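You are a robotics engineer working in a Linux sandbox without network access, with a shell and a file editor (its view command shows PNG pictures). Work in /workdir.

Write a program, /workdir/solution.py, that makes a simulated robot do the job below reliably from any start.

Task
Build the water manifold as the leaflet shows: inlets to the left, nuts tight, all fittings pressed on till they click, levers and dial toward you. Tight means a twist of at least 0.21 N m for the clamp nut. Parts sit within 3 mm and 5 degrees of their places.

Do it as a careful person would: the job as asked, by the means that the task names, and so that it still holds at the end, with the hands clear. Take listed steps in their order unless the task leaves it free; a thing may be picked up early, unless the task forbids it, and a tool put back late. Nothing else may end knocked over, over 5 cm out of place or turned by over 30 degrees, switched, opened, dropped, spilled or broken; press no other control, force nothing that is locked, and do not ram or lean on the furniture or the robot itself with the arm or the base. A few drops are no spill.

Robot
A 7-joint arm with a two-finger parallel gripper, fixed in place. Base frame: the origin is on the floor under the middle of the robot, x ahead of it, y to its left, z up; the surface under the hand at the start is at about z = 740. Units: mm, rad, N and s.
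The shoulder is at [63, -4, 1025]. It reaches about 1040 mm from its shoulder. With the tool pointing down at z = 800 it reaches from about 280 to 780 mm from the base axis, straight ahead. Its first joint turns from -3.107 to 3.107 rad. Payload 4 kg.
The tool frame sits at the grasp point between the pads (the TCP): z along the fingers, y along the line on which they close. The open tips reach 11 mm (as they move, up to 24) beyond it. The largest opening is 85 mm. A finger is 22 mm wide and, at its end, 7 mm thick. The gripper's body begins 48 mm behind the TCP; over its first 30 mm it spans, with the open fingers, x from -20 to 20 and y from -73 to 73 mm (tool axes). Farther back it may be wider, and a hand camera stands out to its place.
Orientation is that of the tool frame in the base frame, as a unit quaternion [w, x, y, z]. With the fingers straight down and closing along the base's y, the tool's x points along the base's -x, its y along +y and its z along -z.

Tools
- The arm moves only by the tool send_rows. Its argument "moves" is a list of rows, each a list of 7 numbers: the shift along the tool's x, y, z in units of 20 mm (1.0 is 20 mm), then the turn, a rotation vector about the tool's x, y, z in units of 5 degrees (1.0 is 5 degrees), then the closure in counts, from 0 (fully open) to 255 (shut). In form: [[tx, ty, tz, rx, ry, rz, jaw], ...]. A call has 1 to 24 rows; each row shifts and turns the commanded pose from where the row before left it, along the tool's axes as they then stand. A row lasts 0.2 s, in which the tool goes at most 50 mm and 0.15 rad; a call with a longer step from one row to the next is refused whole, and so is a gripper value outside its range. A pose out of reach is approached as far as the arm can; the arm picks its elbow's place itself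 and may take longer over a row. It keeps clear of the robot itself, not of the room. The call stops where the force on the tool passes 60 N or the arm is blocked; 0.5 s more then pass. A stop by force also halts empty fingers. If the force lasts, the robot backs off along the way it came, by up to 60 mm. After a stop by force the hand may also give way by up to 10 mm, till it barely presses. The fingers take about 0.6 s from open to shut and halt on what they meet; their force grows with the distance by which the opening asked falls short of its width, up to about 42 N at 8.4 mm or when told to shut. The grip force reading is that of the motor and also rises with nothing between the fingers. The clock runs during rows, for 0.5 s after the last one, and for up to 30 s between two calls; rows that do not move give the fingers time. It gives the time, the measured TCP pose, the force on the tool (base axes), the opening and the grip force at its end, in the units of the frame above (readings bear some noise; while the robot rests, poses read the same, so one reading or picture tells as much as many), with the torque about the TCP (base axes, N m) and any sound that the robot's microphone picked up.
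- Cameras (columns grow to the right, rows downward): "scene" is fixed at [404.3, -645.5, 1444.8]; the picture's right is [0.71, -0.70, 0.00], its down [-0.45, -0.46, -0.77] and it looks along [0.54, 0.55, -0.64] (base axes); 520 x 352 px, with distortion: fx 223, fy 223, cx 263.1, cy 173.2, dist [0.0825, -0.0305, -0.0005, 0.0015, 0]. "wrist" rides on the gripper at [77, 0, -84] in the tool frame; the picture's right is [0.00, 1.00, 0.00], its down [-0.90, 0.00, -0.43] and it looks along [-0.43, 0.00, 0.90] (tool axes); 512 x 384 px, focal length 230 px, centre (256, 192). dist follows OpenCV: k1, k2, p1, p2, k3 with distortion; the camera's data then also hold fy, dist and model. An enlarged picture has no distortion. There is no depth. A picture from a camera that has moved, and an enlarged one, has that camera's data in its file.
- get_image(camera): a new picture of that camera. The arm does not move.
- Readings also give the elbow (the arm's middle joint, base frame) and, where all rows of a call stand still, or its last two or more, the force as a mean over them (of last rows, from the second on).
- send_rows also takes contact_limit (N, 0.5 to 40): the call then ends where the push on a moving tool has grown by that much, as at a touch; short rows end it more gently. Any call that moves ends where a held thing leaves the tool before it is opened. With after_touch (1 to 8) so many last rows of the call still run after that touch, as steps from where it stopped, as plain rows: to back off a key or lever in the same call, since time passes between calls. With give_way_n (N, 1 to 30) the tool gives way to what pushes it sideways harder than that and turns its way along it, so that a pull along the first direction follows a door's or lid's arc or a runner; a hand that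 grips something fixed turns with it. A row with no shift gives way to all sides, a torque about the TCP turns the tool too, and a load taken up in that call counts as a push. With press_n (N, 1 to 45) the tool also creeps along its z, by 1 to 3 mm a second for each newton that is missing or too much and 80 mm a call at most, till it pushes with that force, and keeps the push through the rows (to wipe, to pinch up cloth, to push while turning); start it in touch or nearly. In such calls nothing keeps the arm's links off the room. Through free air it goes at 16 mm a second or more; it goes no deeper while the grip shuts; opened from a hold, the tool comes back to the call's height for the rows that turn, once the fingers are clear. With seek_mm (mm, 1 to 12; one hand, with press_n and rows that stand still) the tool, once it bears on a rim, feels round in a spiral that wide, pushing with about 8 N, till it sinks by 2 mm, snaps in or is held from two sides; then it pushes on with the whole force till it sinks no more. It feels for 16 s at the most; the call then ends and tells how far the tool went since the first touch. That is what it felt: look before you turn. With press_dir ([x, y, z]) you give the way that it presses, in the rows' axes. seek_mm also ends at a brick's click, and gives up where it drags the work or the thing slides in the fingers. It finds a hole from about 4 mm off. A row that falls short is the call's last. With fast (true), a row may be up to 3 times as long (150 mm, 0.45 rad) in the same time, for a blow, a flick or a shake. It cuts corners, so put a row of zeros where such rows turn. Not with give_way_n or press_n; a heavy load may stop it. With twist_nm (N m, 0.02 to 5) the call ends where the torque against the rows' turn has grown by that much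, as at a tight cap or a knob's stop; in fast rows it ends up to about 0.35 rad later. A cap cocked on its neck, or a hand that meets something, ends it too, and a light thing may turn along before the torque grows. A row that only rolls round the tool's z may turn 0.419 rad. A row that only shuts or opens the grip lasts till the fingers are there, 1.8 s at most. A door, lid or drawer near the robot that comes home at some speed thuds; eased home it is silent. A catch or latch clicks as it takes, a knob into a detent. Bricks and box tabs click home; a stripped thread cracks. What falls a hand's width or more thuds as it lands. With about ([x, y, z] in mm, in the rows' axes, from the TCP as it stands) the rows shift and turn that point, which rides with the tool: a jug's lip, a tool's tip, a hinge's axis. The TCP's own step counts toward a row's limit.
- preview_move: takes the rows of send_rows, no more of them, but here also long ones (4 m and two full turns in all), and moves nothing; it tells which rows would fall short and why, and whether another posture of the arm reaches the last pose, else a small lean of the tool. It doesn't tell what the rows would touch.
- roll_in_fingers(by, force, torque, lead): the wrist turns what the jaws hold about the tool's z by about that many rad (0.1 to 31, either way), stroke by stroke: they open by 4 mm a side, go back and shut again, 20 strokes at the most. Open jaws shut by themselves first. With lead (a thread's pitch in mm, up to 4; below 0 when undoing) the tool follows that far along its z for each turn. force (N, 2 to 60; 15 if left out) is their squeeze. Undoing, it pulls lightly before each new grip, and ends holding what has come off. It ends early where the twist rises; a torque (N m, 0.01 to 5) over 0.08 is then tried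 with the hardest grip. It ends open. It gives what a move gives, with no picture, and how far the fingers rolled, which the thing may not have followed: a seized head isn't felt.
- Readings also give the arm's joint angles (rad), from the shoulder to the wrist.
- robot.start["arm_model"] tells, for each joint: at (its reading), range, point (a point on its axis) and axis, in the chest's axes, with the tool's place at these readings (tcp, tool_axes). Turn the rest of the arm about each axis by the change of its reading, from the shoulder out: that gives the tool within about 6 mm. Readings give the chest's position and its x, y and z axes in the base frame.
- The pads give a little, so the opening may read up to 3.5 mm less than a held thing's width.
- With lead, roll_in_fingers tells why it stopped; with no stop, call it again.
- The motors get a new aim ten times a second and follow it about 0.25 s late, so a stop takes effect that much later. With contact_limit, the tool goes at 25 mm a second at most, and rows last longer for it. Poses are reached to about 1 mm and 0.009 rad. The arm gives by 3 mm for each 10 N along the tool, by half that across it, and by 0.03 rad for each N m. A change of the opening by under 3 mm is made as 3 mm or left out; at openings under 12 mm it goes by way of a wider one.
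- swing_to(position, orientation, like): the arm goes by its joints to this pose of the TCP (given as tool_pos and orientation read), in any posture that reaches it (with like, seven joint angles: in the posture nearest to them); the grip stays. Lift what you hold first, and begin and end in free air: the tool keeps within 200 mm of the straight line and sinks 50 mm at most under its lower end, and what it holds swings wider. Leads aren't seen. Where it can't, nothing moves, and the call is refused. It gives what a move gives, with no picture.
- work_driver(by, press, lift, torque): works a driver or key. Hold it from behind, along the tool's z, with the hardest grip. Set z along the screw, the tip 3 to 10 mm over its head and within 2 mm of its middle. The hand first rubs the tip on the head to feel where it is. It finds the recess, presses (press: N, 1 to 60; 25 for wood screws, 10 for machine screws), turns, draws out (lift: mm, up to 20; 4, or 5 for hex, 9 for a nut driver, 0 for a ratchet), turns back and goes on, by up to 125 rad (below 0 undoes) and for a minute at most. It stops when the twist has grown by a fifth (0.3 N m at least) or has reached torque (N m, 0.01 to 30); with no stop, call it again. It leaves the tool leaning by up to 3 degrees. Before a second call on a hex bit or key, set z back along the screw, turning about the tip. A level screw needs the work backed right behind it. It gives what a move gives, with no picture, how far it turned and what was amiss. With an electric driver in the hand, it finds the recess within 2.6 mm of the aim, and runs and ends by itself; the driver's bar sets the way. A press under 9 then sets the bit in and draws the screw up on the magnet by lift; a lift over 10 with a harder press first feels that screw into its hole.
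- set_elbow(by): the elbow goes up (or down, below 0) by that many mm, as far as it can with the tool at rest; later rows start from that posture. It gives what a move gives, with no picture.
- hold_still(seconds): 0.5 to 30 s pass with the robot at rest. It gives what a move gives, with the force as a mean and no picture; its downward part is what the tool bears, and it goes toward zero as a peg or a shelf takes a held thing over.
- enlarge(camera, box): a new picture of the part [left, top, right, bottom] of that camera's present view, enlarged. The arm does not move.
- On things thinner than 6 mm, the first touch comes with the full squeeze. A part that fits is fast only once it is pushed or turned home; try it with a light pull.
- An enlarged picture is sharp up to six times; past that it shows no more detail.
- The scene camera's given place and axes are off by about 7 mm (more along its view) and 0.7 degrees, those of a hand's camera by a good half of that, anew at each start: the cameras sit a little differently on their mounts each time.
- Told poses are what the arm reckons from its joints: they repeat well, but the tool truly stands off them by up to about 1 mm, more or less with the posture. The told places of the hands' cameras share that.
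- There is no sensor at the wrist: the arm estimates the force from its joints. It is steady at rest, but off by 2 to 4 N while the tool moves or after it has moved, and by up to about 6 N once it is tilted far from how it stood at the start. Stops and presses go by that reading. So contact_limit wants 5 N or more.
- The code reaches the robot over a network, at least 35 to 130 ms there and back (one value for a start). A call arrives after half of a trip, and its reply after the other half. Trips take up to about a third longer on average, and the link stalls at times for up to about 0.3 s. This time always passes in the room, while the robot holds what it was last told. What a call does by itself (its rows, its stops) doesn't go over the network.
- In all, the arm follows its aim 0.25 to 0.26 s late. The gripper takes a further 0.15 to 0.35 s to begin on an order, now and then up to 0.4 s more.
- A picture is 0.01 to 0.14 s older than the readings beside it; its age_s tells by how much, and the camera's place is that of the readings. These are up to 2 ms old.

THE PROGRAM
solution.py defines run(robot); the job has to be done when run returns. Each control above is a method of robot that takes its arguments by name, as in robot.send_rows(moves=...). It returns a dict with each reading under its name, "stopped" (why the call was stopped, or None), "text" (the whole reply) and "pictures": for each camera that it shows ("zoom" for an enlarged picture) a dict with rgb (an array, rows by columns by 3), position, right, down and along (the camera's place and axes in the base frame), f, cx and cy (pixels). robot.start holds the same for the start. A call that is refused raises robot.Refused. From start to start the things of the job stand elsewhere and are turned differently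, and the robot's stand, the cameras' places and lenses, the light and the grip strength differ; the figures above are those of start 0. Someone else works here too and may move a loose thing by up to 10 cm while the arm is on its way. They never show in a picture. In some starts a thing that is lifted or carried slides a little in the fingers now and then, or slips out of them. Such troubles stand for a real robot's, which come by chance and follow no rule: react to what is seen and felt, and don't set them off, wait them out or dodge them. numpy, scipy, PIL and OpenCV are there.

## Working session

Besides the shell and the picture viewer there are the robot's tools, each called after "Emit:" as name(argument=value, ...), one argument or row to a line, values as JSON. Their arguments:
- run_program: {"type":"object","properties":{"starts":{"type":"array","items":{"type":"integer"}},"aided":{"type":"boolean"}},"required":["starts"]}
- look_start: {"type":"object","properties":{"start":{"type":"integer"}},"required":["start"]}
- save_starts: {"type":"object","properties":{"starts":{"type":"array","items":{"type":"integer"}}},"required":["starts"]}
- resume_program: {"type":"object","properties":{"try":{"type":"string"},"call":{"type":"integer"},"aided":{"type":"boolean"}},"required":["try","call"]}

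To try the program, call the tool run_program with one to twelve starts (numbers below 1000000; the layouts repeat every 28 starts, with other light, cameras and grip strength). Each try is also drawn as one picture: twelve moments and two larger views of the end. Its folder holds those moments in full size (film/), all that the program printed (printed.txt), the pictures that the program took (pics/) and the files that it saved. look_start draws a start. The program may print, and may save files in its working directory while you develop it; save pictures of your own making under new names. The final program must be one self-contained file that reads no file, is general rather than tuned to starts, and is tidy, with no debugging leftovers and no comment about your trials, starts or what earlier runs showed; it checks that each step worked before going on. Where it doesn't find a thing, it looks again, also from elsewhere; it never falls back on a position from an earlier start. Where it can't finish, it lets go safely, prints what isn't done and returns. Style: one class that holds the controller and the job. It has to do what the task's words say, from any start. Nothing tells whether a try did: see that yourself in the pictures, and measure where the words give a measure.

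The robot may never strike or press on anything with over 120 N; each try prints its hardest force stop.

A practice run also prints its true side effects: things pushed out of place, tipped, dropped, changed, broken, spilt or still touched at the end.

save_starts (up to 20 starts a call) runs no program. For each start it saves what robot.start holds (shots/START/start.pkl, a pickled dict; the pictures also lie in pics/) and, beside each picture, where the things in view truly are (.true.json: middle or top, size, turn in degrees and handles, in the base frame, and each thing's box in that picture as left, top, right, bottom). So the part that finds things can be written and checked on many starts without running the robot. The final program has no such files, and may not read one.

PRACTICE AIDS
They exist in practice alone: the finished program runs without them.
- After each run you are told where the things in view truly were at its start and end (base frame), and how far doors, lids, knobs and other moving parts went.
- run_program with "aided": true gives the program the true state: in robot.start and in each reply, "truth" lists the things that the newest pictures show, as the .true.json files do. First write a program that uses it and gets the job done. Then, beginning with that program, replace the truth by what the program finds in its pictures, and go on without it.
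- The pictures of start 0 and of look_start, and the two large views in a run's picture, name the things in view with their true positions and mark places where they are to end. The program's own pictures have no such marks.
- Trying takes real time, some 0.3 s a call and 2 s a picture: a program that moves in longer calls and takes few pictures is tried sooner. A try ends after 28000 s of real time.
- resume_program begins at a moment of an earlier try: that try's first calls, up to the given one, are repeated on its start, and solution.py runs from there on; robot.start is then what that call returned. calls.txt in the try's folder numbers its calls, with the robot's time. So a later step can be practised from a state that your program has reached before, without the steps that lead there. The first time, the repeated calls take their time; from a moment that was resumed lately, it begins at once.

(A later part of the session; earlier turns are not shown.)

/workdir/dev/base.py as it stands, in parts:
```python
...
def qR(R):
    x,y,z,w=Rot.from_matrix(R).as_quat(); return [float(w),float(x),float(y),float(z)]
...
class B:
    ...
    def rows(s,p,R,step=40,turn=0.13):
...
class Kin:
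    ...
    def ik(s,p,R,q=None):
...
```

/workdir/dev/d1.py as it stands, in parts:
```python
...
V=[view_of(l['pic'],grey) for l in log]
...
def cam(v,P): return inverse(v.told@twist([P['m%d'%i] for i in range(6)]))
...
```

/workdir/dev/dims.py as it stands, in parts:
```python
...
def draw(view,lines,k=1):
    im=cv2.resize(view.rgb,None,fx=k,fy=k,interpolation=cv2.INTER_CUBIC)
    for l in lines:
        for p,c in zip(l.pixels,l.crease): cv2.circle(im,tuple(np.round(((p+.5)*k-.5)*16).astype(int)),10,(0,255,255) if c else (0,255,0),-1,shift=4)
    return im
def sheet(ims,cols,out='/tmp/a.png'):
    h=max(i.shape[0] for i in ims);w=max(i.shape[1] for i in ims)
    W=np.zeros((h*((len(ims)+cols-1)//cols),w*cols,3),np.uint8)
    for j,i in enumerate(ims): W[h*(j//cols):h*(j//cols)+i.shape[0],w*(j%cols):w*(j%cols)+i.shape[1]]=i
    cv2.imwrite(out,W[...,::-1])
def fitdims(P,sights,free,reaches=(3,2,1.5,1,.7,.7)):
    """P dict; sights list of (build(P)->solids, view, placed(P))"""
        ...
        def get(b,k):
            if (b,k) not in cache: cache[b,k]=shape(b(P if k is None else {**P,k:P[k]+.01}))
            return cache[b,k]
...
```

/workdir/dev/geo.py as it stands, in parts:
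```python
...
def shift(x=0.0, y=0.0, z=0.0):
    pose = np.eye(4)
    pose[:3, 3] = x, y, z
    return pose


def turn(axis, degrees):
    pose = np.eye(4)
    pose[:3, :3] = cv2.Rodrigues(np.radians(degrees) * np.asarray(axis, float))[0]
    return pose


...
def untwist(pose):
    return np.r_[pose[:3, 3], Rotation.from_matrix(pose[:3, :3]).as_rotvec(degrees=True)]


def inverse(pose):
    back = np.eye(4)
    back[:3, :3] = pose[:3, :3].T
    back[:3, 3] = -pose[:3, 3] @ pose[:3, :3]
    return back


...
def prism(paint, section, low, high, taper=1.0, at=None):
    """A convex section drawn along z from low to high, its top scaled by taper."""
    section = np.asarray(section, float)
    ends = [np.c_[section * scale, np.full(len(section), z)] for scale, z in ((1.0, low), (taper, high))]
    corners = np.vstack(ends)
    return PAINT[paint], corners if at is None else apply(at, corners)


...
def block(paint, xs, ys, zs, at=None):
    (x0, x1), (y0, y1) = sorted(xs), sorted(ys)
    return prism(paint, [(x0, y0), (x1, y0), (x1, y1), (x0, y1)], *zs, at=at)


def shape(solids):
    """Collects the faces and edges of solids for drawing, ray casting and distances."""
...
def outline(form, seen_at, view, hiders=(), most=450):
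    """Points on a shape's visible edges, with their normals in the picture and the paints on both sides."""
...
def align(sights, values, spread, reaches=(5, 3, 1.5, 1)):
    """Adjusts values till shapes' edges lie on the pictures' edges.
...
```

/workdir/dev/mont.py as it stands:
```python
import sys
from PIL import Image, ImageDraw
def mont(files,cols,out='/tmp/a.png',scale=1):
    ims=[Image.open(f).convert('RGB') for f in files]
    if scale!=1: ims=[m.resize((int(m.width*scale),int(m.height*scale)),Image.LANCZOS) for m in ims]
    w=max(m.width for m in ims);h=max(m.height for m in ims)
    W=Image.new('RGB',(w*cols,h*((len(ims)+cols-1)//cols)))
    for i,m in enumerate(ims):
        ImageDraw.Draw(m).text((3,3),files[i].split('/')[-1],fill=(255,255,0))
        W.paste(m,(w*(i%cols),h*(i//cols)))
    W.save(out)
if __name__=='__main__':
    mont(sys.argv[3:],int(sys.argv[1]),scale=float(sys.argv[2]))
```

View /tmp/a.png

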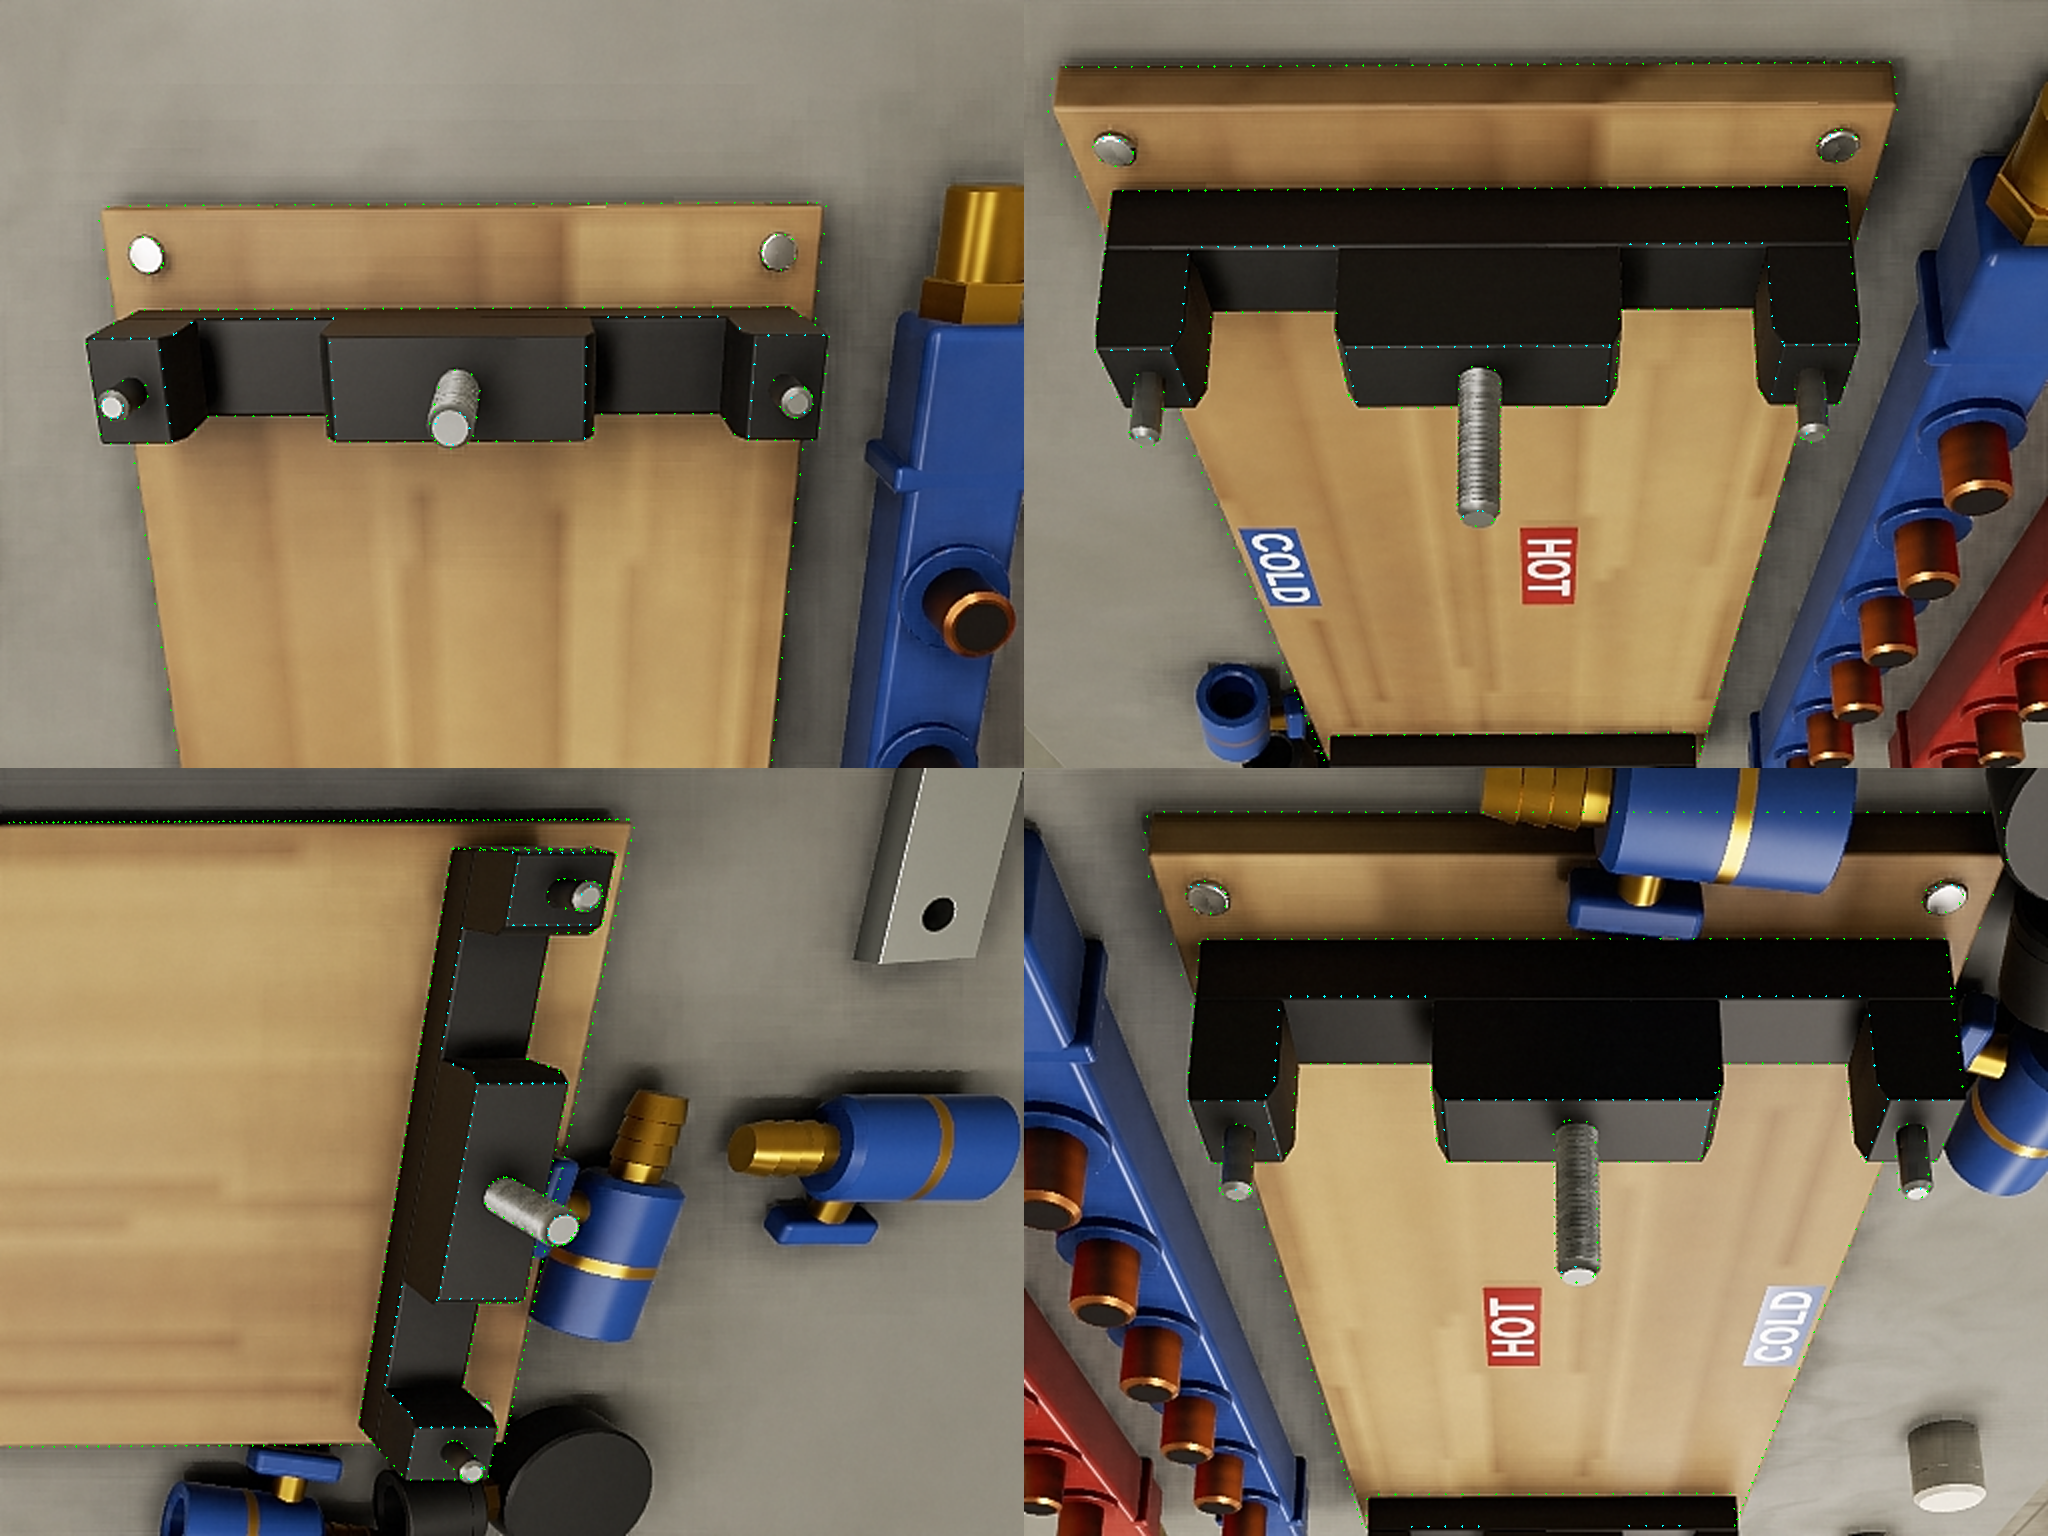

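```bash
cd /workdir; cat > dev/d2.py <<'E'
from d1 import *
P0=pickle.load(open('/tmp/P.pkl','rb'));M={k:v for k,v in P0.items() if k[0]=='m' and k[1:].isdigit()}
def flat(P,n): return shift(P[n+'x'],P[n+'y'],P.get(n+'z',740.2))@turn(Z,P[n+'a'])
def mk(b,i,pose): return (b,V[i],lambda P:cam(V[i],P)@pose(P))
ims=[]
def show(P,S,ks):
    for k in ks:
        b,v,pl=S[k]; ims.append(draw(v,[outline(shape(b(P)),pl(P),v)],1))
def bar(c):
    def b(P):
        w=(-P['w'],P['w'])
        s=[block(c,w,(-P['e1'],P['e2']),(0,P['h']))]
        s+=[block(c,(-P['rw'],P['rw']),(e*P['r1'],e*P['r2']),(P['rl'],P['rh'])) for e in (1,-1)]
        at=shift(0,0,P['ih'])@turn(X,-90)
        s+=[rod('brass',P['hr'],P['e2'],P['he'],at=at,sides=6),rod('brass',P['ir'],P['he'],P['ie'],at=at)]
        for k in range(6):
            at=shift(0,(2.5-k)*P['p']+P['po'])
            s+=[rod('copper',P['sr'],P['h'],P['st']-1,at=at),rod('copper',P['sr'],P['st']-1,P['st'],.85,at=at),rod('black',P['kr'],P['st'],P['st']+.1,at=at)]
        return s
    return b
P=dict(M,w=13,e1=167,e2=167,h=26,rw=16,r1=134,r2=138,rl=1,rh=25,ih=13,hr=12,he=176,ir=9.5,ie=195,p=44,po=0,sr=7.5,st=45,kr=5.8,bx=568,by=39,ba=0,rx=625,ry=39,ra=0)
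S=[mk(bar(c),i,lambda P,n=c[0]:flat(P,n)) for i in (32,34,36,1,3,5,9,21,24,18,31,33,35) for c in ('red','blue')]
P=fitdims(P,S,[k for k in P if k not in M and k not in('po',)],(6,4,3,2,1,.7));show(P,S,(0,3,4,11))
def valve(c):
    def b(P):
        side=shift(0,0,P['sz'])@turn(Y,-90)
        return [rod(c,P['r'],0,P['b0']),rod('brass',P['r'],P['b0'],P['b1']),rod(c,P['r'],P['b1'],P['c0']),rod(c,P['r'],P['c0'],P['c1'],P['ct']/P['r']),
          rod('brass',P['br'],P['c1'],P['L']-5),rod('brass',P['br'],P['L']-5,P['L'],P['bt']/P['br']),rod('brass',P['sr'],11,P['l0'],at=side),block(c,(-P['l0'],-P['l1']),(-P['lw'],P['lw']),(P['z0'],P['z1']))]
    return b
def lying(P,n): return shift(P[n+'x'],P[n+'y'],740.2+12.5)@turn(Z,P[n+'a'])@turn(Y,90)@turn(Z,P[n+'r'])@shift(0,0,-29)
P=dict(M,r=12.5,b0=18,b1=20.5,c0=38,c1=40,ct=10.5,br=6,L=58,bt=5,sr=4,sz=32,l0=19,l1=25.5,lw=4.5,z0=21,z1=43,
  Ax=463,Ay=-201,Aa=90,Ar=-107,Bx=477,By=-388,Ba=178,Br=107,Cx=447,Cy=433,Ca=-102,Cr=107)
for n,i,c in (('A',16,'blue'),('B',30,'blue'),('C',38,'red')):
    best=None
    f=shape(valve(c)(P))
    for da in (0,180):
      for r in (107,-107):
        for dx,dy in ((0,0),(6,0),(-6,0),(0,6),(0,-6),(-12,0),(12,0),(0,12)):
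            x,q=align([(f,V[i],lambda x:cam(V[i],P)@lying(dict(zip(('x','y','a','r'),x)),''),())],[P[n+'x']+dx,P[n+'y']+dy,P[n+'a']+da,r],[20,20,30,10],(8,5,3,2))
            if best is None or q>best[0]: best=(q,x)
    print(n,best);P.update({n+k:v for k,v in zip('xyar',best[1])})
S=[mk(valve(c),i,lambda P,n=n:lying(P,n)) for n,i,c in (('A',16,'blue'),('B',30,'blue'),('C',38,'red'),('A',12,'blue'),('A',14,'blue'),('A',18,'blue'))]
P=fitdims(P,S,[k for k in P if k not in M]);show(P,S,(0,1,2))
def gauge(P):
    return [rod('black',P['r'],0,P['s']),rod('brass',P['hr'],P['s'],P['c']-18,sides=6),rod('black',P['R'],-P['t0'],P['t1'],at=shift(0,0,P['c'])@turn(Y,90))]
P=dict(M,r=12.5,s=20,hr=6.5,c=47,R=20,t0=9,t1=9,x=371,y=-135,z=751,a=-82,t=94,ro=180)
S=[mk(gauge,i,lambda P:shift(P['x'],P['y'],P['z'])@turn(Z,P['a'])@turn(Y,P['t'])@turn(Z,P['ro'])@shift(0,0,-33.5)) for i in (15,19,22,25,18,14,21)]
P=fitdims(P,S,[k for k in P if k not in M],(5,4,3,2,1,1,.7));show(P,S,(0,2,3))
def strap(P): return [block('steel',(-P['l'],P['l']),(-P['w'],P['w']),(0,P['h']))]+[rod('black',r,P['h'],P['h']+.05,at=shift(x)) for x,r in ((0,P['r0']),(P['p'],P['r1']),(-P['p'],P['r1']))]
P=dict(M,l=72,w=11,h=10,r0=4.7,r1=3.6,p=62,x=577,y=-201,a=3)
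S=[mk(strap,i,lambda P:flat(P,'')) for i in (27,12,14,26)]
P=fitdims(P,S,[k for k in P if k not in M]);show(P,S,(0,))
def nut(P):
    sec=[(turn(Z,60*k)[:2,:2]@(P['f'],e*P['s'])) for k in range(6) for e in (-1,1)]
    return [prism('black',sec,0,P['h'])]
P=dict(M,f=14,s=5.5,h=18,x=590,y=-363,a=55)
S=[mk(nut,i,lambda P:flat(P,'')) for i in (29,28,26)]
P=fitdims(P,S,[k for k in P if k not in M]);show(P,S,(0,))
def cap(P): return [rod('white',P['r'],0,P['c']),rod('white',P['r'],P['c'],P['h'],P['t']/P['r'])]
P=dict(M,r=12.5,c=24,h=26,t=10.5,x=321,y=275,a=0)
S=[mk(cap,i,lambda P:flat(P,'')) for i in (40,42)]
P=fitdims(P,S,[k for k in P if k not in M and k!='a']);show(P,S,(0,1))
sheet(ims,4)
E
time python3 dev/d2.py
```

```text
med 0.388851308652733 {'w': 11.72, 'e1': 167.51, 'e2': 167.98, 'h': 25.05, 'rw': 15.61, 'r1': 133.01, 'r2': 138.51, 'rl': 0.77, 'rh': 25.05, 'ih': 12.96, 'hr': 11.41, 'he': 175.6, 'ir': 8.67, 'ie': 193.85, 'p': 43.98, 'sr': 7.25, 'st': 44.99, 'kr': 5.24, 'bx': 569.46, 'by': 40.53, 'ba': -0.03, 'rx': 626.95, 'ry': 40.44, 'ra': -0.0}
A (0.7914691943127962, array([ 464.15491314, -202.18885952,   90.02753766,  169.97787949]))
B (0.8299120234604106, array([ 480.14783234, -375.49857924,  177.54762105, -114.61293998]))
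C (0.8198019801980198, array([ 449.24027688,  436.11032046, -102.05570818, -114.85514357]))
med 0.11082738386676799 {'r': 12.5, 'b0': 15.75, 'b1': 18.75, 'c0': 35.68, 'c1': 37.86, 'ct': 10.3, 'br': 6.3, 'L': 57.8, 'bt': 5.46, 'sr': 4.28, 'sz': 28.77, 'l0': 18.41, 'l1': 24.56, 'lw': 4.11, 'z0': 17.51, 'z1': 40.3, 'Ax': 464.15, 'Ay': -200.14, 'Aa': 89.9, 'Ar': 171.48, 'Bx': 478.03, 'By': -375.47, 'Ba': 177.76, 'Br': -108.69, 'Cx': 448.81, 'Cy': 434.02, 'Ca': -102.41, 'Cr': -108.34}
med 0.16234527528838144 {'r': 12.27, 's': 20.8, 'hr': 6.04, 'c': 47.02, 'R': 19.85, 't0': 8.54, 't1': 8.73, 'x': 372.02, 'y': -134.37, 'z': 751.51, 'a': -81.3, 't': 94.42, 'ro': 184.03}
med 0.08923559662836858 {'l': 72.16, 'w': 10.18, 'h': 9.78, 'r0': 5.09, 'r1': 2.8, 'p': 61.95, 'x': 578.66, 'y': -199.44, 'a': 3.3}
med 0.04652673382972777 {'f': 17.13, 's': 2.53, 'h': 0.01, 'x': 591.69, 'y': -358.78, 'a': 55.28}
med 0.084562968581972 {'r': 12.57, 'c': 23.92, 'h': 23.65, 't': 12.59, 'x': 322.58, 'y': 275.49}
real	0m17.223s
user	0m28.664s
sys	0m0.582s
```

View /tmp/a.png

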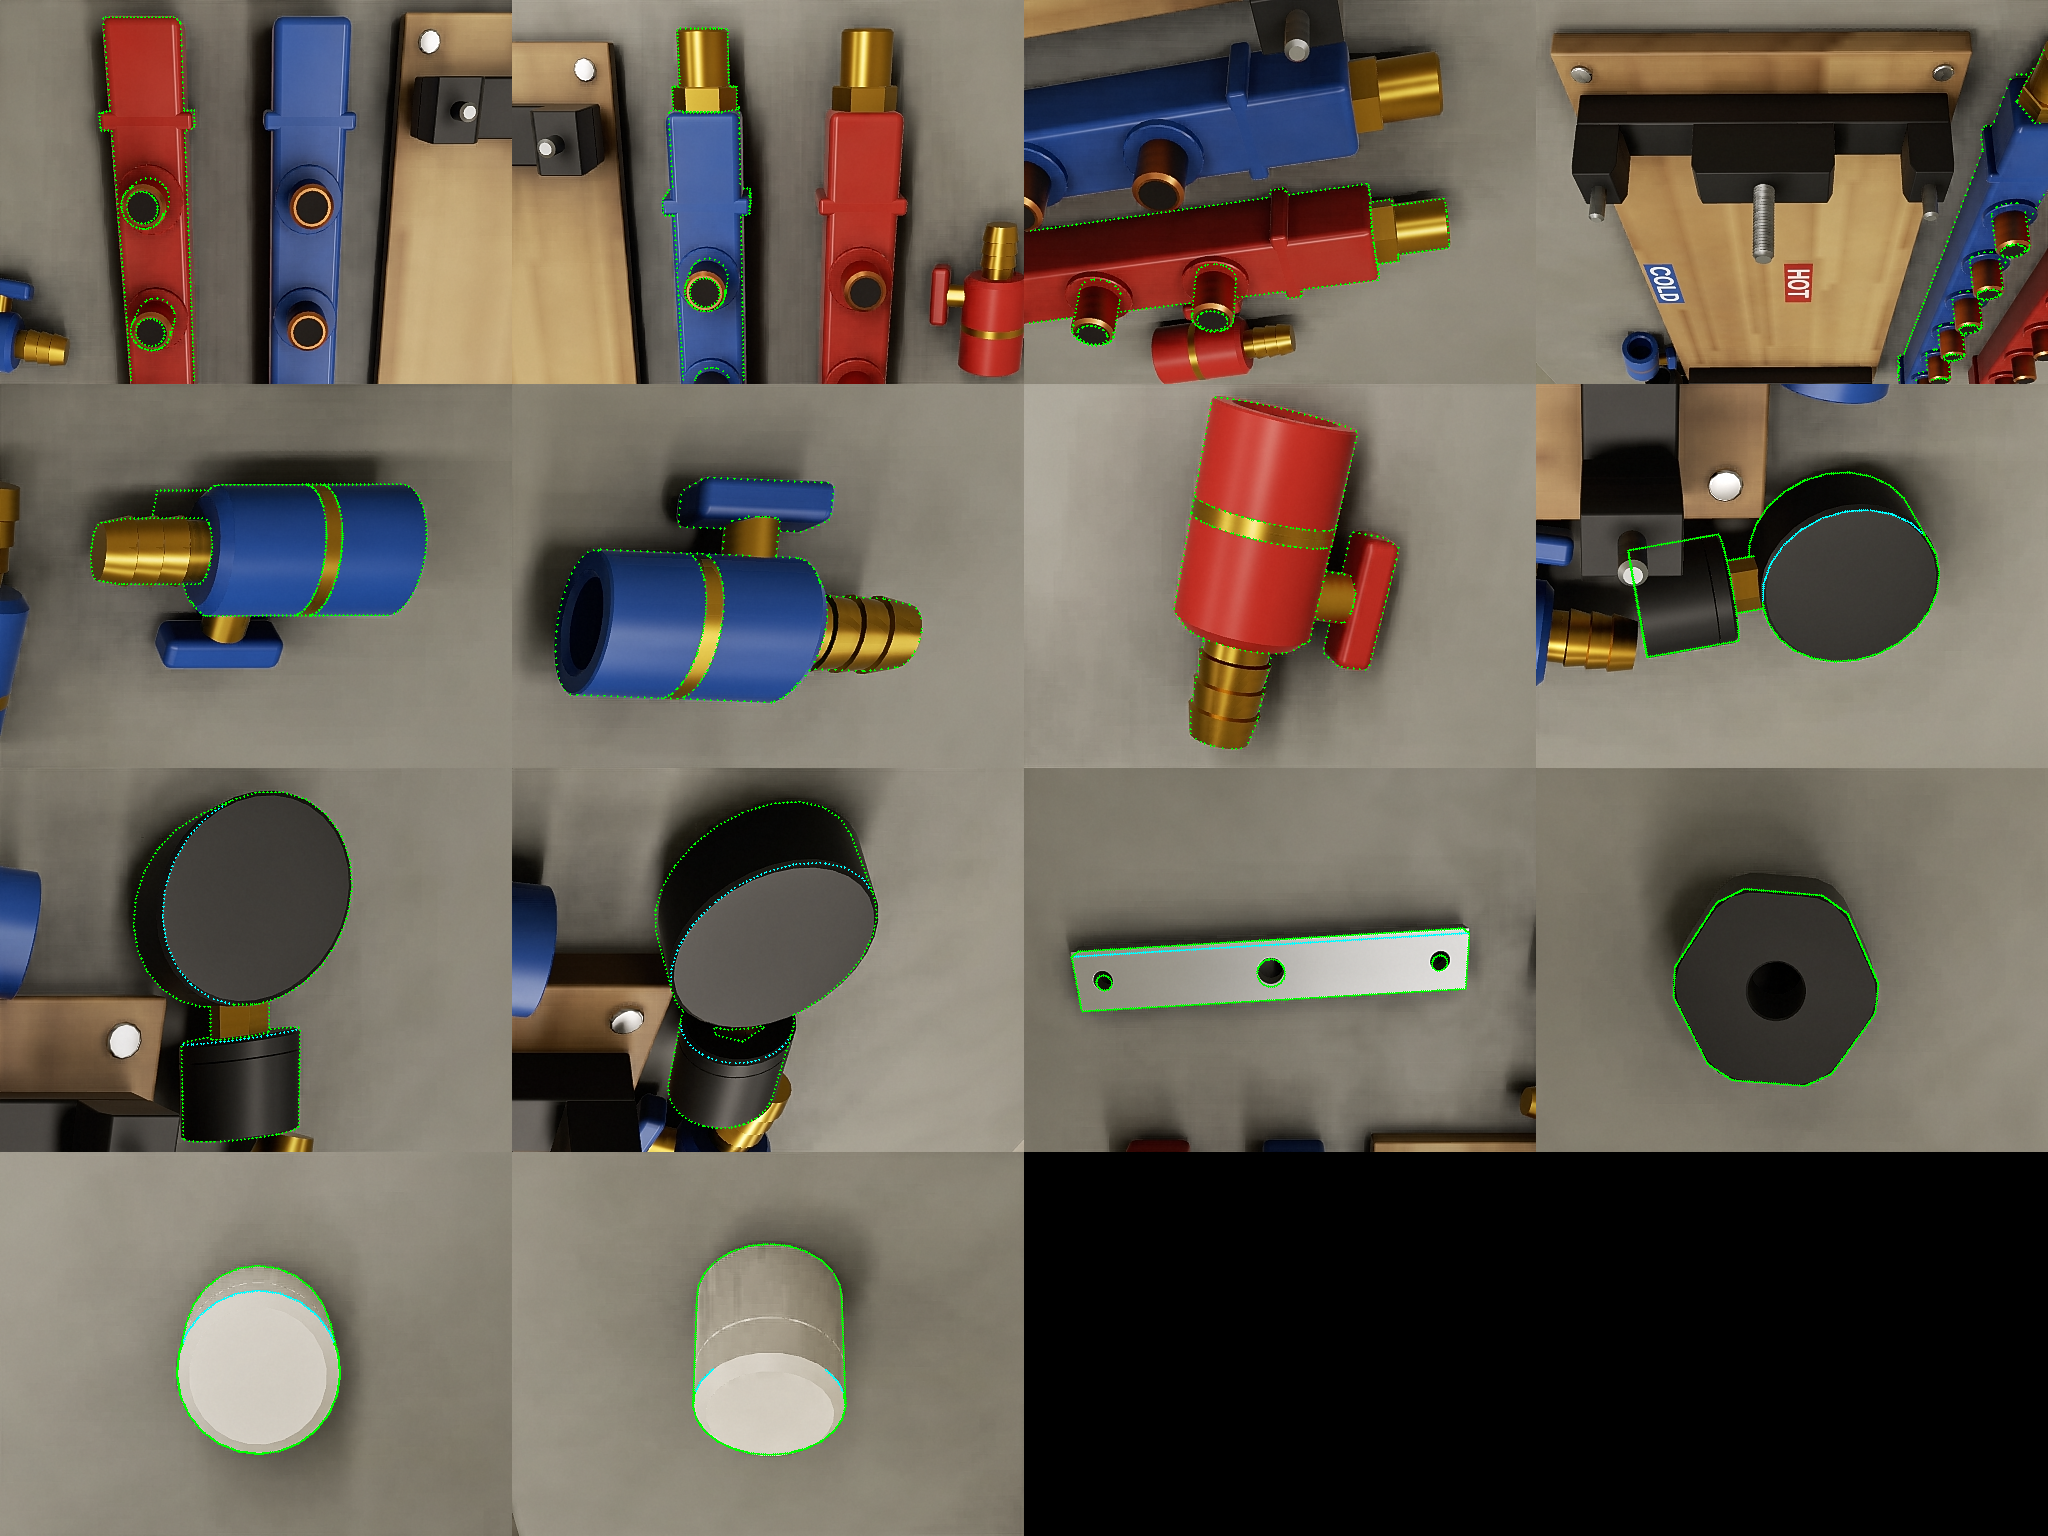

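```bash
cd /workdir
cat > dev/exp.py <<'E'

def pose_of(position, orientation):
    pose = shift(*position)
    pose[:3, :3] = Rotation.from_quat(np.roll(orientation, -1)).as_matrix()
    return pose
def hand(p,yaw,lean=0): return shift(*p)@turn(Z,yaw)@turn(X,180)@turn(Y,lean)
def tip(w): return np.sqrt(57.5**2-(w/2-5.5)**2)-33
class E:
    def __init__(s,r):
        s.r=r;s.k=Kin(r.start);s.jaw=0;s.take(r.start);s.log=[]
    def take(s,r):
        s.last=r;s.T=pose_of(r['tool_pos'],r['orientation']);return r
    def say(s,tag):
        r=s.last;extra=[l for l in r['text'].split('\n') if l.split(':')[0] not in ('t','tool_pos','orientation','force','ft_torque','opening','finger_force','joint angles','elbow','chest position','chest axes') and not l.startswith('joints allow')]
        print(tag,r['tool_pos'],'F',r['force'],'w',r['opening'],r['finger_force'],r['stopped'],extra)
    def go(s,T,step=30,still=1,fine=0,**k):
        for it in range(1+fine):
            rv=untwist(inverse(s.T)@T)[3:];d=T[:3,3]-s.T[:3,3]
            if it and np.linalg.norm(d)<.35: break
            n=int(max(1,np.ceil(np.linalg.norm(d)/step),np.ceil(np.linalg.norm(rv)/7)));R=s.T[:3,:3];rows=[]
            for i in range(n):
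                rows.append([*(R.T@d/n/20),*(rv/n/5),s.jaw]);R=R@turn(rv,1/n)[:3,:3]
            rows+=[[0]*6+[s.jaw]]*still
            for i in range(0,len(rows),24):
                s.take(s.r.send_rows(moves=np.array(rows[i:i+24],float).tolist(),**k))
                if s.last['stopped']: s.say('STOP');return
    def up(s,d): s.go(shift(0,0,d)@s.T)
    def swing(s,T):
        q=s.k.ik(T[:3,3],T[:3,:3]);s.take(s.r.swing_to(position=T[:3,3].tolist(),orientation=qR(T[:3,:3]),like=q.tolist()))
    def grip(s,w):
        s.jaw=float(np.clip((85-w)*3,0,255)) if w>0 else 255;s.take(s.r.send_rows(moves=[[0]*6+[s.jaw]]))
    def shot(s,box=(171,170,341,297)):
        p=s.r.enlarge(camera='wrist',box=list(box))['pictures']['zoom'];s.log.append(dict(pic=p,T=s.T,opening=s.last['opening']));pickle.dump(s.log,open('log.pkl','wb'))
    def scene(s,box=(100,170,220,290)): s.r.enlarge(camera='scene',box=list(box))
    def pick(s,T,w):
        s.swing(shift(0,0,110)@T);s.grip(w);s.go(T@shift(0,0,-35),fine=1);s.go(T,step=5,contact_limit=8,fine=1);s.say('at');s.grip(0);s.say('grip');s.up(100);s.say('lift')
    def press(s,n,rows=6,**k):
        s.take(s.r.send_rows(moves=[[0]*6+[s.jaw]]*rows,press_n=n,**k));s.say('press %s %s'%(n,k))
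E
cat > dev/e1.py <<'E'
def run(robot):
    e=E(robot);B=np.array([461.3,50.5,740.3])
    for x,dx in ((626.95,40),(569.46,-40)):
        e.pick(hand([x,40.5,745+24],90),40);e.shot((100,0,412,234))
        T=hand(B+[dx,0,23+5+24],90);e.go(shift(0,0,60)@T,fine=1);e.go(shift(0,0,28)@T,fine=2);e.go(shift(0,0,-4)@T,step=3,contact_limit=8);e.say('bar');e.grip(40);e.up(80)
    e.pick(hand([578.66,-199.44,741.5+24.2],3.3),38);e.shot((100,60,412,294))
    T=hand(B+[0,-150,49+1.5+24.2],0);e.go(shift(0,0,60)@T,fine=1);e.go(shift(0,0,30)@T,fine=2);e.shot((100,60,412,294));e.go(shift(0,0,-4)@T,step=2,contact_limit=8);e.say('strap');e.grip(38);e.up(100);e.shot((100,60,412,294))
    e.pick(hand([591.5,-361.5,744+23.7],55+90-180),46);e.shot()
    T=hand(B+[0,-150,75+4+23.7],0);e.go(shift(0,0,40)@T,fine=1);e.go(shift(0,0,8)@T,fine=2);e.shot();e.go(shift(0,0,-18)@T,step=2,contact_limit=6);e.say('nut')
    e.scene()
    for i in range(5):
        e.take(robot.roll_in_fingers(by=31,lead=1.25,torque=0.3));e.say('roll')
        if 'stop' in e.last['text'].lower() and 'no stop' not in e.last['text'].lower(): break
    print(e.last['text'])
    e.grip(50);e.up(100);e.shot((100,60,412,294));e.scene()
E
cat dev/base.py dev/geo.py dev/exp.py dev/e1.py > solution.py
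```

```text
(no output)
```

Emit:
run_program(
  starts=[0],
)

```text
start 0: the program ran to its end; ended at 276 s after 73 calls; force stops 0; side effects: none; picture: runs/008_start0/film.png
truly, at the start (base frame, mm): red manifold bar middle [625.0, 53.0, 762.0], turned -90.0 degrees; blue manifold bar middle [568.0, 53.0, 762.0], turned -90.0 degrees; clamp strap middle [578.0, 359.0, 745.0], turned -48.0 degrees; clamp strap middle [577.0, -201.0, 745.0], turned -177.0 degrees; red push-fit valve middle [453.0, 433.0, 751.0], turned -12.0 degrees; red push-fit valve middle [683.0, 542.0, 751.0], turned -56.0 degrees; white stop cap middle [321.0, 275.0, 753.0], turned -38.0 degrees; red push-fit valve middle [712.0, 467.0, 751.0], turned 0.0 degrees; red push-fit valve middle [675.0, 138.0, 751.0], turned -178.0 degrees; white stop cap middle [320.0, 154.0, 753.0], turned -30.0 degrees; blue push-fit valve middle [457.0, -201.0, 751.0], turned 180.0 degrees; blue push-fit valve middle [693.0, -18.0, 751.0], turned -100.0 degrees; blue push-fit valve middle [364.0, -73.0, 751.0], turned -8.0 degrees; pressure gauge middle [371.0, -135.0, 751.0], turned 8.0 degrees; blue push-fit valve middle [477.0, -382.0, 751.0], turned -92.0 degrees; blue push-fit valve middle [448.0, -139.0, 753.0], turned -98.0 degrees
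truly, at the end (base frame, mm): red manifold bar middle [501.0, 62.0, 786.0], turned -90.0 degrees; blue manifold bar middle [421.0, 63.0, 786.0], turned -90.0 degrees; clamp strap middle [578.0, 359.0, 745.0], turned -48.0 degrees; clamp strap middle [460.0, -100.0, 795.0], turned 180.0 degrees; red push-fit valve middle [453.0, 433.0, 751.0], turned -12.0 degrees; red push-fit valve middle [683.0, 542.0, 751.0], turned -56.0 degrees; white stop cap middle [321.0, 275.0, 753.0], turned -38.0 degrees; red push-fit valve middle [712.0, 467.0, 751.0], turned 0.0 degrees; red push-fit valve middle [675.0, 138.0, 751.0], turned -178.0 degrees; white stop cap middle [320.0, 154.0, 753.0], turned -30.0 degrees; blue push-fit valve middle [457.0, -201.0, 751.0], turned 180.0 degrees; blue push-fit valve middle [693.0, -18.0, 751.0], turned -100.0 degrees; blue push-fit valve middle [364.0, -73.0, 751.0], turned -8.0 degrees; pressure gauge middle [371.0, -135.0, 751.0], turned 8.0 degrees; blue push-fit valve middle [477.0, -382.0, 751.0], turned -92.0 degrees; blue push-fit valve middle [448.0, -139.0, 753.0], turned -98.0 degrees
the tool got ["stopped in row 19: the force on the tool changed by as much as was asked; the commanded pose now lies on the row's line, as far along as the tool got"]
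strap [461.1, -99.5, 815.9] F [-0.3, 0.8, 0.4] w 22.1 41.5 stopped in row 19: the force on the tool changed by as much as was asked; the commanded pose now lies on the row's line, as far along as the tool got ["stopped in row 19: the force on the tool changed by as much as was asked; the commanded pose now lies on the row's line, as far along as the tool got"]
at [591.6, -361.5, 767.5] F [0.9, 1.2, 1.0] w 46.5 0.2 None []
grip [591.6, -361.5, 767.6] F [0.8, 0.9, 1.1] w 31.9 41.5 None ['mean force: [0.72, 1.03, 1.12]']
lift [591.9, -361.8, 867.7] F [-0.9, 0.8, -1.1] w 31.9 42.3 None []
STOP [460.4, -99.8, 835.1] F [-2.9, -0.6, 0.7] w 31.9 41.5 stopped in row 11: the force on the tool changed by as much as was asked; the commanded pose now lies on the row's line, as far along as the tool got ["stopped in row 11: the force on the tool changed by as much as was asked; the commanded pose now lies on the row's line, as far along as the tool got"]
nut [460.4, -99.8, 835.1] F [-2.9, -0.6, 0.7] w 31.9 41.5 stopped in row 11: the force on the tool changed by as much as was asked; the commanded pose now lies on the row's line, as far along as the tool got ["stopped in row 11: the force on the tool changed by as much as was asked; the commanded pose now lies on the row's line, as far along as the tool got"]
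roll [460.3, -100.3, 832.7] F [-0.3, 1.8, 0.9] w 47.6 0.0 None ['mean force: [-0.39, 1.88, 0.71]', 'fingers rolled: 16.581', 'strokes: 6']
roll [460.4, -99.9, 831.5] F [-0.1, 0.3, 0.9] w 47.6 0.2 None ['mean force: [-0.05, 0.54, 0.95]', 'fingers rolled: 12.566', 'strokes: 5']
roll [460.0, -99.5, 830.1] F [-0.4, 1.6, 0.9] w 47.9 0.1 the twist at the wrist rose to the torque asked for ['mean force: [-0.3, 1.81, 0.9]', 'fingers rolled: 7.854', 'strokes: 5', 'stopped: the twist at the wrist rose to the torque asked for']
t: 272.6
tool_pos: [460.0, -99.5, 830.1]
orientation: [-0.005, -0.571, 0.821, -0.004]
force: [-0.4, 1.6, 0.9]
mean force: [-0.3, 1.81, 0.9]
ft_torque: [-0.28, -0.11, 0.04]
opening: 47.9
finger_force: 0.1
joint angles: [0.152, 0.585, 0.559, 1.943, -0.431, 0.735, -1.269]
elbow: [293.0, 29.0, 1373.9]
chest position: [-0.0, 0.1, 1025.0]
chest axes: [[1.0, 0.0, 0.0], [0.0, 1.0, 0.0], [0.0, 0.0, 1.0]]
fingers rolled: 7.854
strokes: 5
stopped: the twist at the wrist rose to the torque asked for
```

```bash
cd /workdir; d=$(ls -d runs/* | tail -1); cat $d/printed.txt | cut -c1-420 | head -40; python3 dev/mont.py 4 1 $d/pics/*zoom.png
```

```text
at [626.9, 40.8, 769.7] F [0.2, 0.7, 0.6] w 39.5 0.0 None []
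grip [626.8, 40.8, 769.8] F [0.1, 0.7, 0.6] w 26.0 41.9 None ['mean force: [-0.07, 0.67, 0.69]']
lift [626.5, 40.1, 869.6] F [-1.9, -0.1, -3.2] w 26.0 42.2 None []
STOP [500.6, 49.8, 793.9] F [-1.6, 1.0, -2.8] w 26.0 42.1 stopped in row 12: the force on the tool changed by as much as was asked; the commanded pose now lies on the row's line, as far along as the tool got ["stopped in row 12: the force on the tool changed by as much as was asked; the commanded pose now lies on the row's line, as far along as the tool got"]
bar [500.6, 49.8, 793.9] F [-1.6, 1.0, -2.8] w 26.0 42.1 stopped in row 12: the force on the tool changed by as much as was asked; the commanded pose now lies on the row's line, as far along as the tool got ["stopped in row 12: the force on the tool changed by as much as was asked; the commanded pose now lies on the row's line, as far along as the tool got"]
at [569.0, 40.2, 768.9] F [-0.8, 1.7, -0.9] w 40.3 0.0 None []
grip [568.9, 40.2, 769.1] F [-1.5, 1.2, -0.2] w 26.0 41.8 None ['mean force: [-1.16, 1.57, -0.61]']
lift [569.8, 40.0, 868.8] F [-0.6, 2.4, -3.5] w 26.0 42.2 None []
STOP [420.6, 50.5, 793.1] F [-1.4, 1.8, -2.2] w 26.0 41.8 stopped in row 12: the force on the tool changed by as much as was asked; the commanded pose now lies on the row's line, as far along as the tool got ["stopped in row 12: the force on the tool changed by as much as was asked; the commanded pose now lies on the row's line, as far along as the tool got"]
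bar [420.6, 50.5, 793.1] F [-1.4, 1.8, -2.2] w 26.0 41.8 stopped in row 12: the force on the tool changed by as much as was asked; the commanded pose now lies on the row's line, as far along as the tool got ["stopped in row 12: the force on the tool changed by as much as was asked; the commanded pose now lies on the row's line, as far along as the tool got"]
at [578.6, -199.9, 766.2] F [-1.6, 2.3, 1.0] w 37.2 0.0 None []
grip [578.6, -199.9, 766.1] F [-1.4, 2.6, 1.0] w 22.1 41.5 None ['mean force: [-1.54, 2.47, 1.02]']
lift [578.4, -199.6, 866.8] F [-1.1, 1.5, -0.8] w 22.1 41.6 None []
STOP [461.1, -99.5, 815.9] F [-0.3, 0.8, 0.4] w 22.1 41.5 stopped in row 19: the force on the tool changed by as much as was asked; the commanded pose now lies on the row's line, as far along as the tool got ["stopped in row 19: the force on the tool changed by as much as was asked; the commanded pose now lies on the row's line, as far along as the tool got"]
strap [461.1, -99.5, 815.9] F [-0.3, 0.8, 0.4] w 22.1 41.5 stopped in row 19: the force on the tool changed by as much as was asked; the commanded pose now lies on the row's line, as far along as the tool got ["stopped in row 19: the force on the tool changed by as much as was asked; the commanded pose now lies on the row's line, as far along as the tool got"]
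at [591.6, -361.5, 767.5] F [0.9, 1.2, 1.0] w 46.5 0.2 None []
grip [591.6, -361.5, 767.6] F [0.8, 0.9, 1.1] w 31.9 41.5 None ['mean force: [0.72, 1.03, 1.12]']
lift [591.9, -361.8, 867.7] F [-0.9, 0.8, -1.1] w 31.9 42.3 None []
STOP [460.4, -99.8, 835.1] F [-2.9, -0.6, 0.7] w 31.9 41.5 stopped in row 11: the force on the tool changed by as much as was asked; the commanded pose now lies on the row's line, as far along as the tool got ["stopped in row 11: the force on the tool changed by as much as was asked; the commanded pose now lies on the row's line, as far along as the tool got"]
nut [460.4, -99.8, 835.1] F [-2.9, -0.6, 0.7] w 31.9 41.5 stopped in row 11: the force on the tool changed by as much as was asked; the commanded pose now lies on the row's line, as far along as the tool got ["stopped in row 11: the force on the tool changed by as much as was asked; the commanded pose now lies on the row's line, as far along as the tool got"]
roll [460.3, -100.3, 832.7] F [-0.3, 1.8, 0.9] w 47.6 0.0 None ['mean force: [-0.39, 1.88, 0.71]', 'fingers rolled: 16.581', 'strokes: 6']
roll [460.4, -99.9, 831.5] F [-0.1, 0.3, 0.9] w 47.6 0.2 None ['mean force: [-0.05, 0.54, 0.95]', 'fingers rolled: 12.566', 'strokes: 5']
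roll [460.0, -99.5, 830.1] F [-0.4, 1.6, 0.9] w 47.9 0.1 the twist at the wrist rose to the torque asked for ['mean force: [-0.3, 1.81, 0.9]', 'fingers rolled: 7.854', 'strokes: 5', 'stopped: the twist at the wrist rose to the torque asked for']
t: 272.6
tool_pos: [460.0, -99.5, 830.1]
orientation: [-0.005, -0.571, 0.821, -0.004]
force: [-0.4, 1.6, 0.9]
mean force: [-0.3, 1.81, 0.9]
ft_torque: [-0.28, -0.11, 0.04]
opening: 47.9
finger_force: 0.1
joint angles: [0.152, 0.585, 0.559, 1.943, -0.431, 0.735, -1.269]
elbow: [293.0, 29.0, 1373.9]
chest position: [-0.0, 0.1, 1025.0]
chest axes: [[1.0, 0.0, 0.0], [0.0, 1.0, 0.0], [0.0, 0.0, 1.0]]
fingers rolled: 7.854
strokes: 5
stopped: the twist at the wrist rose to the torque asked for
```

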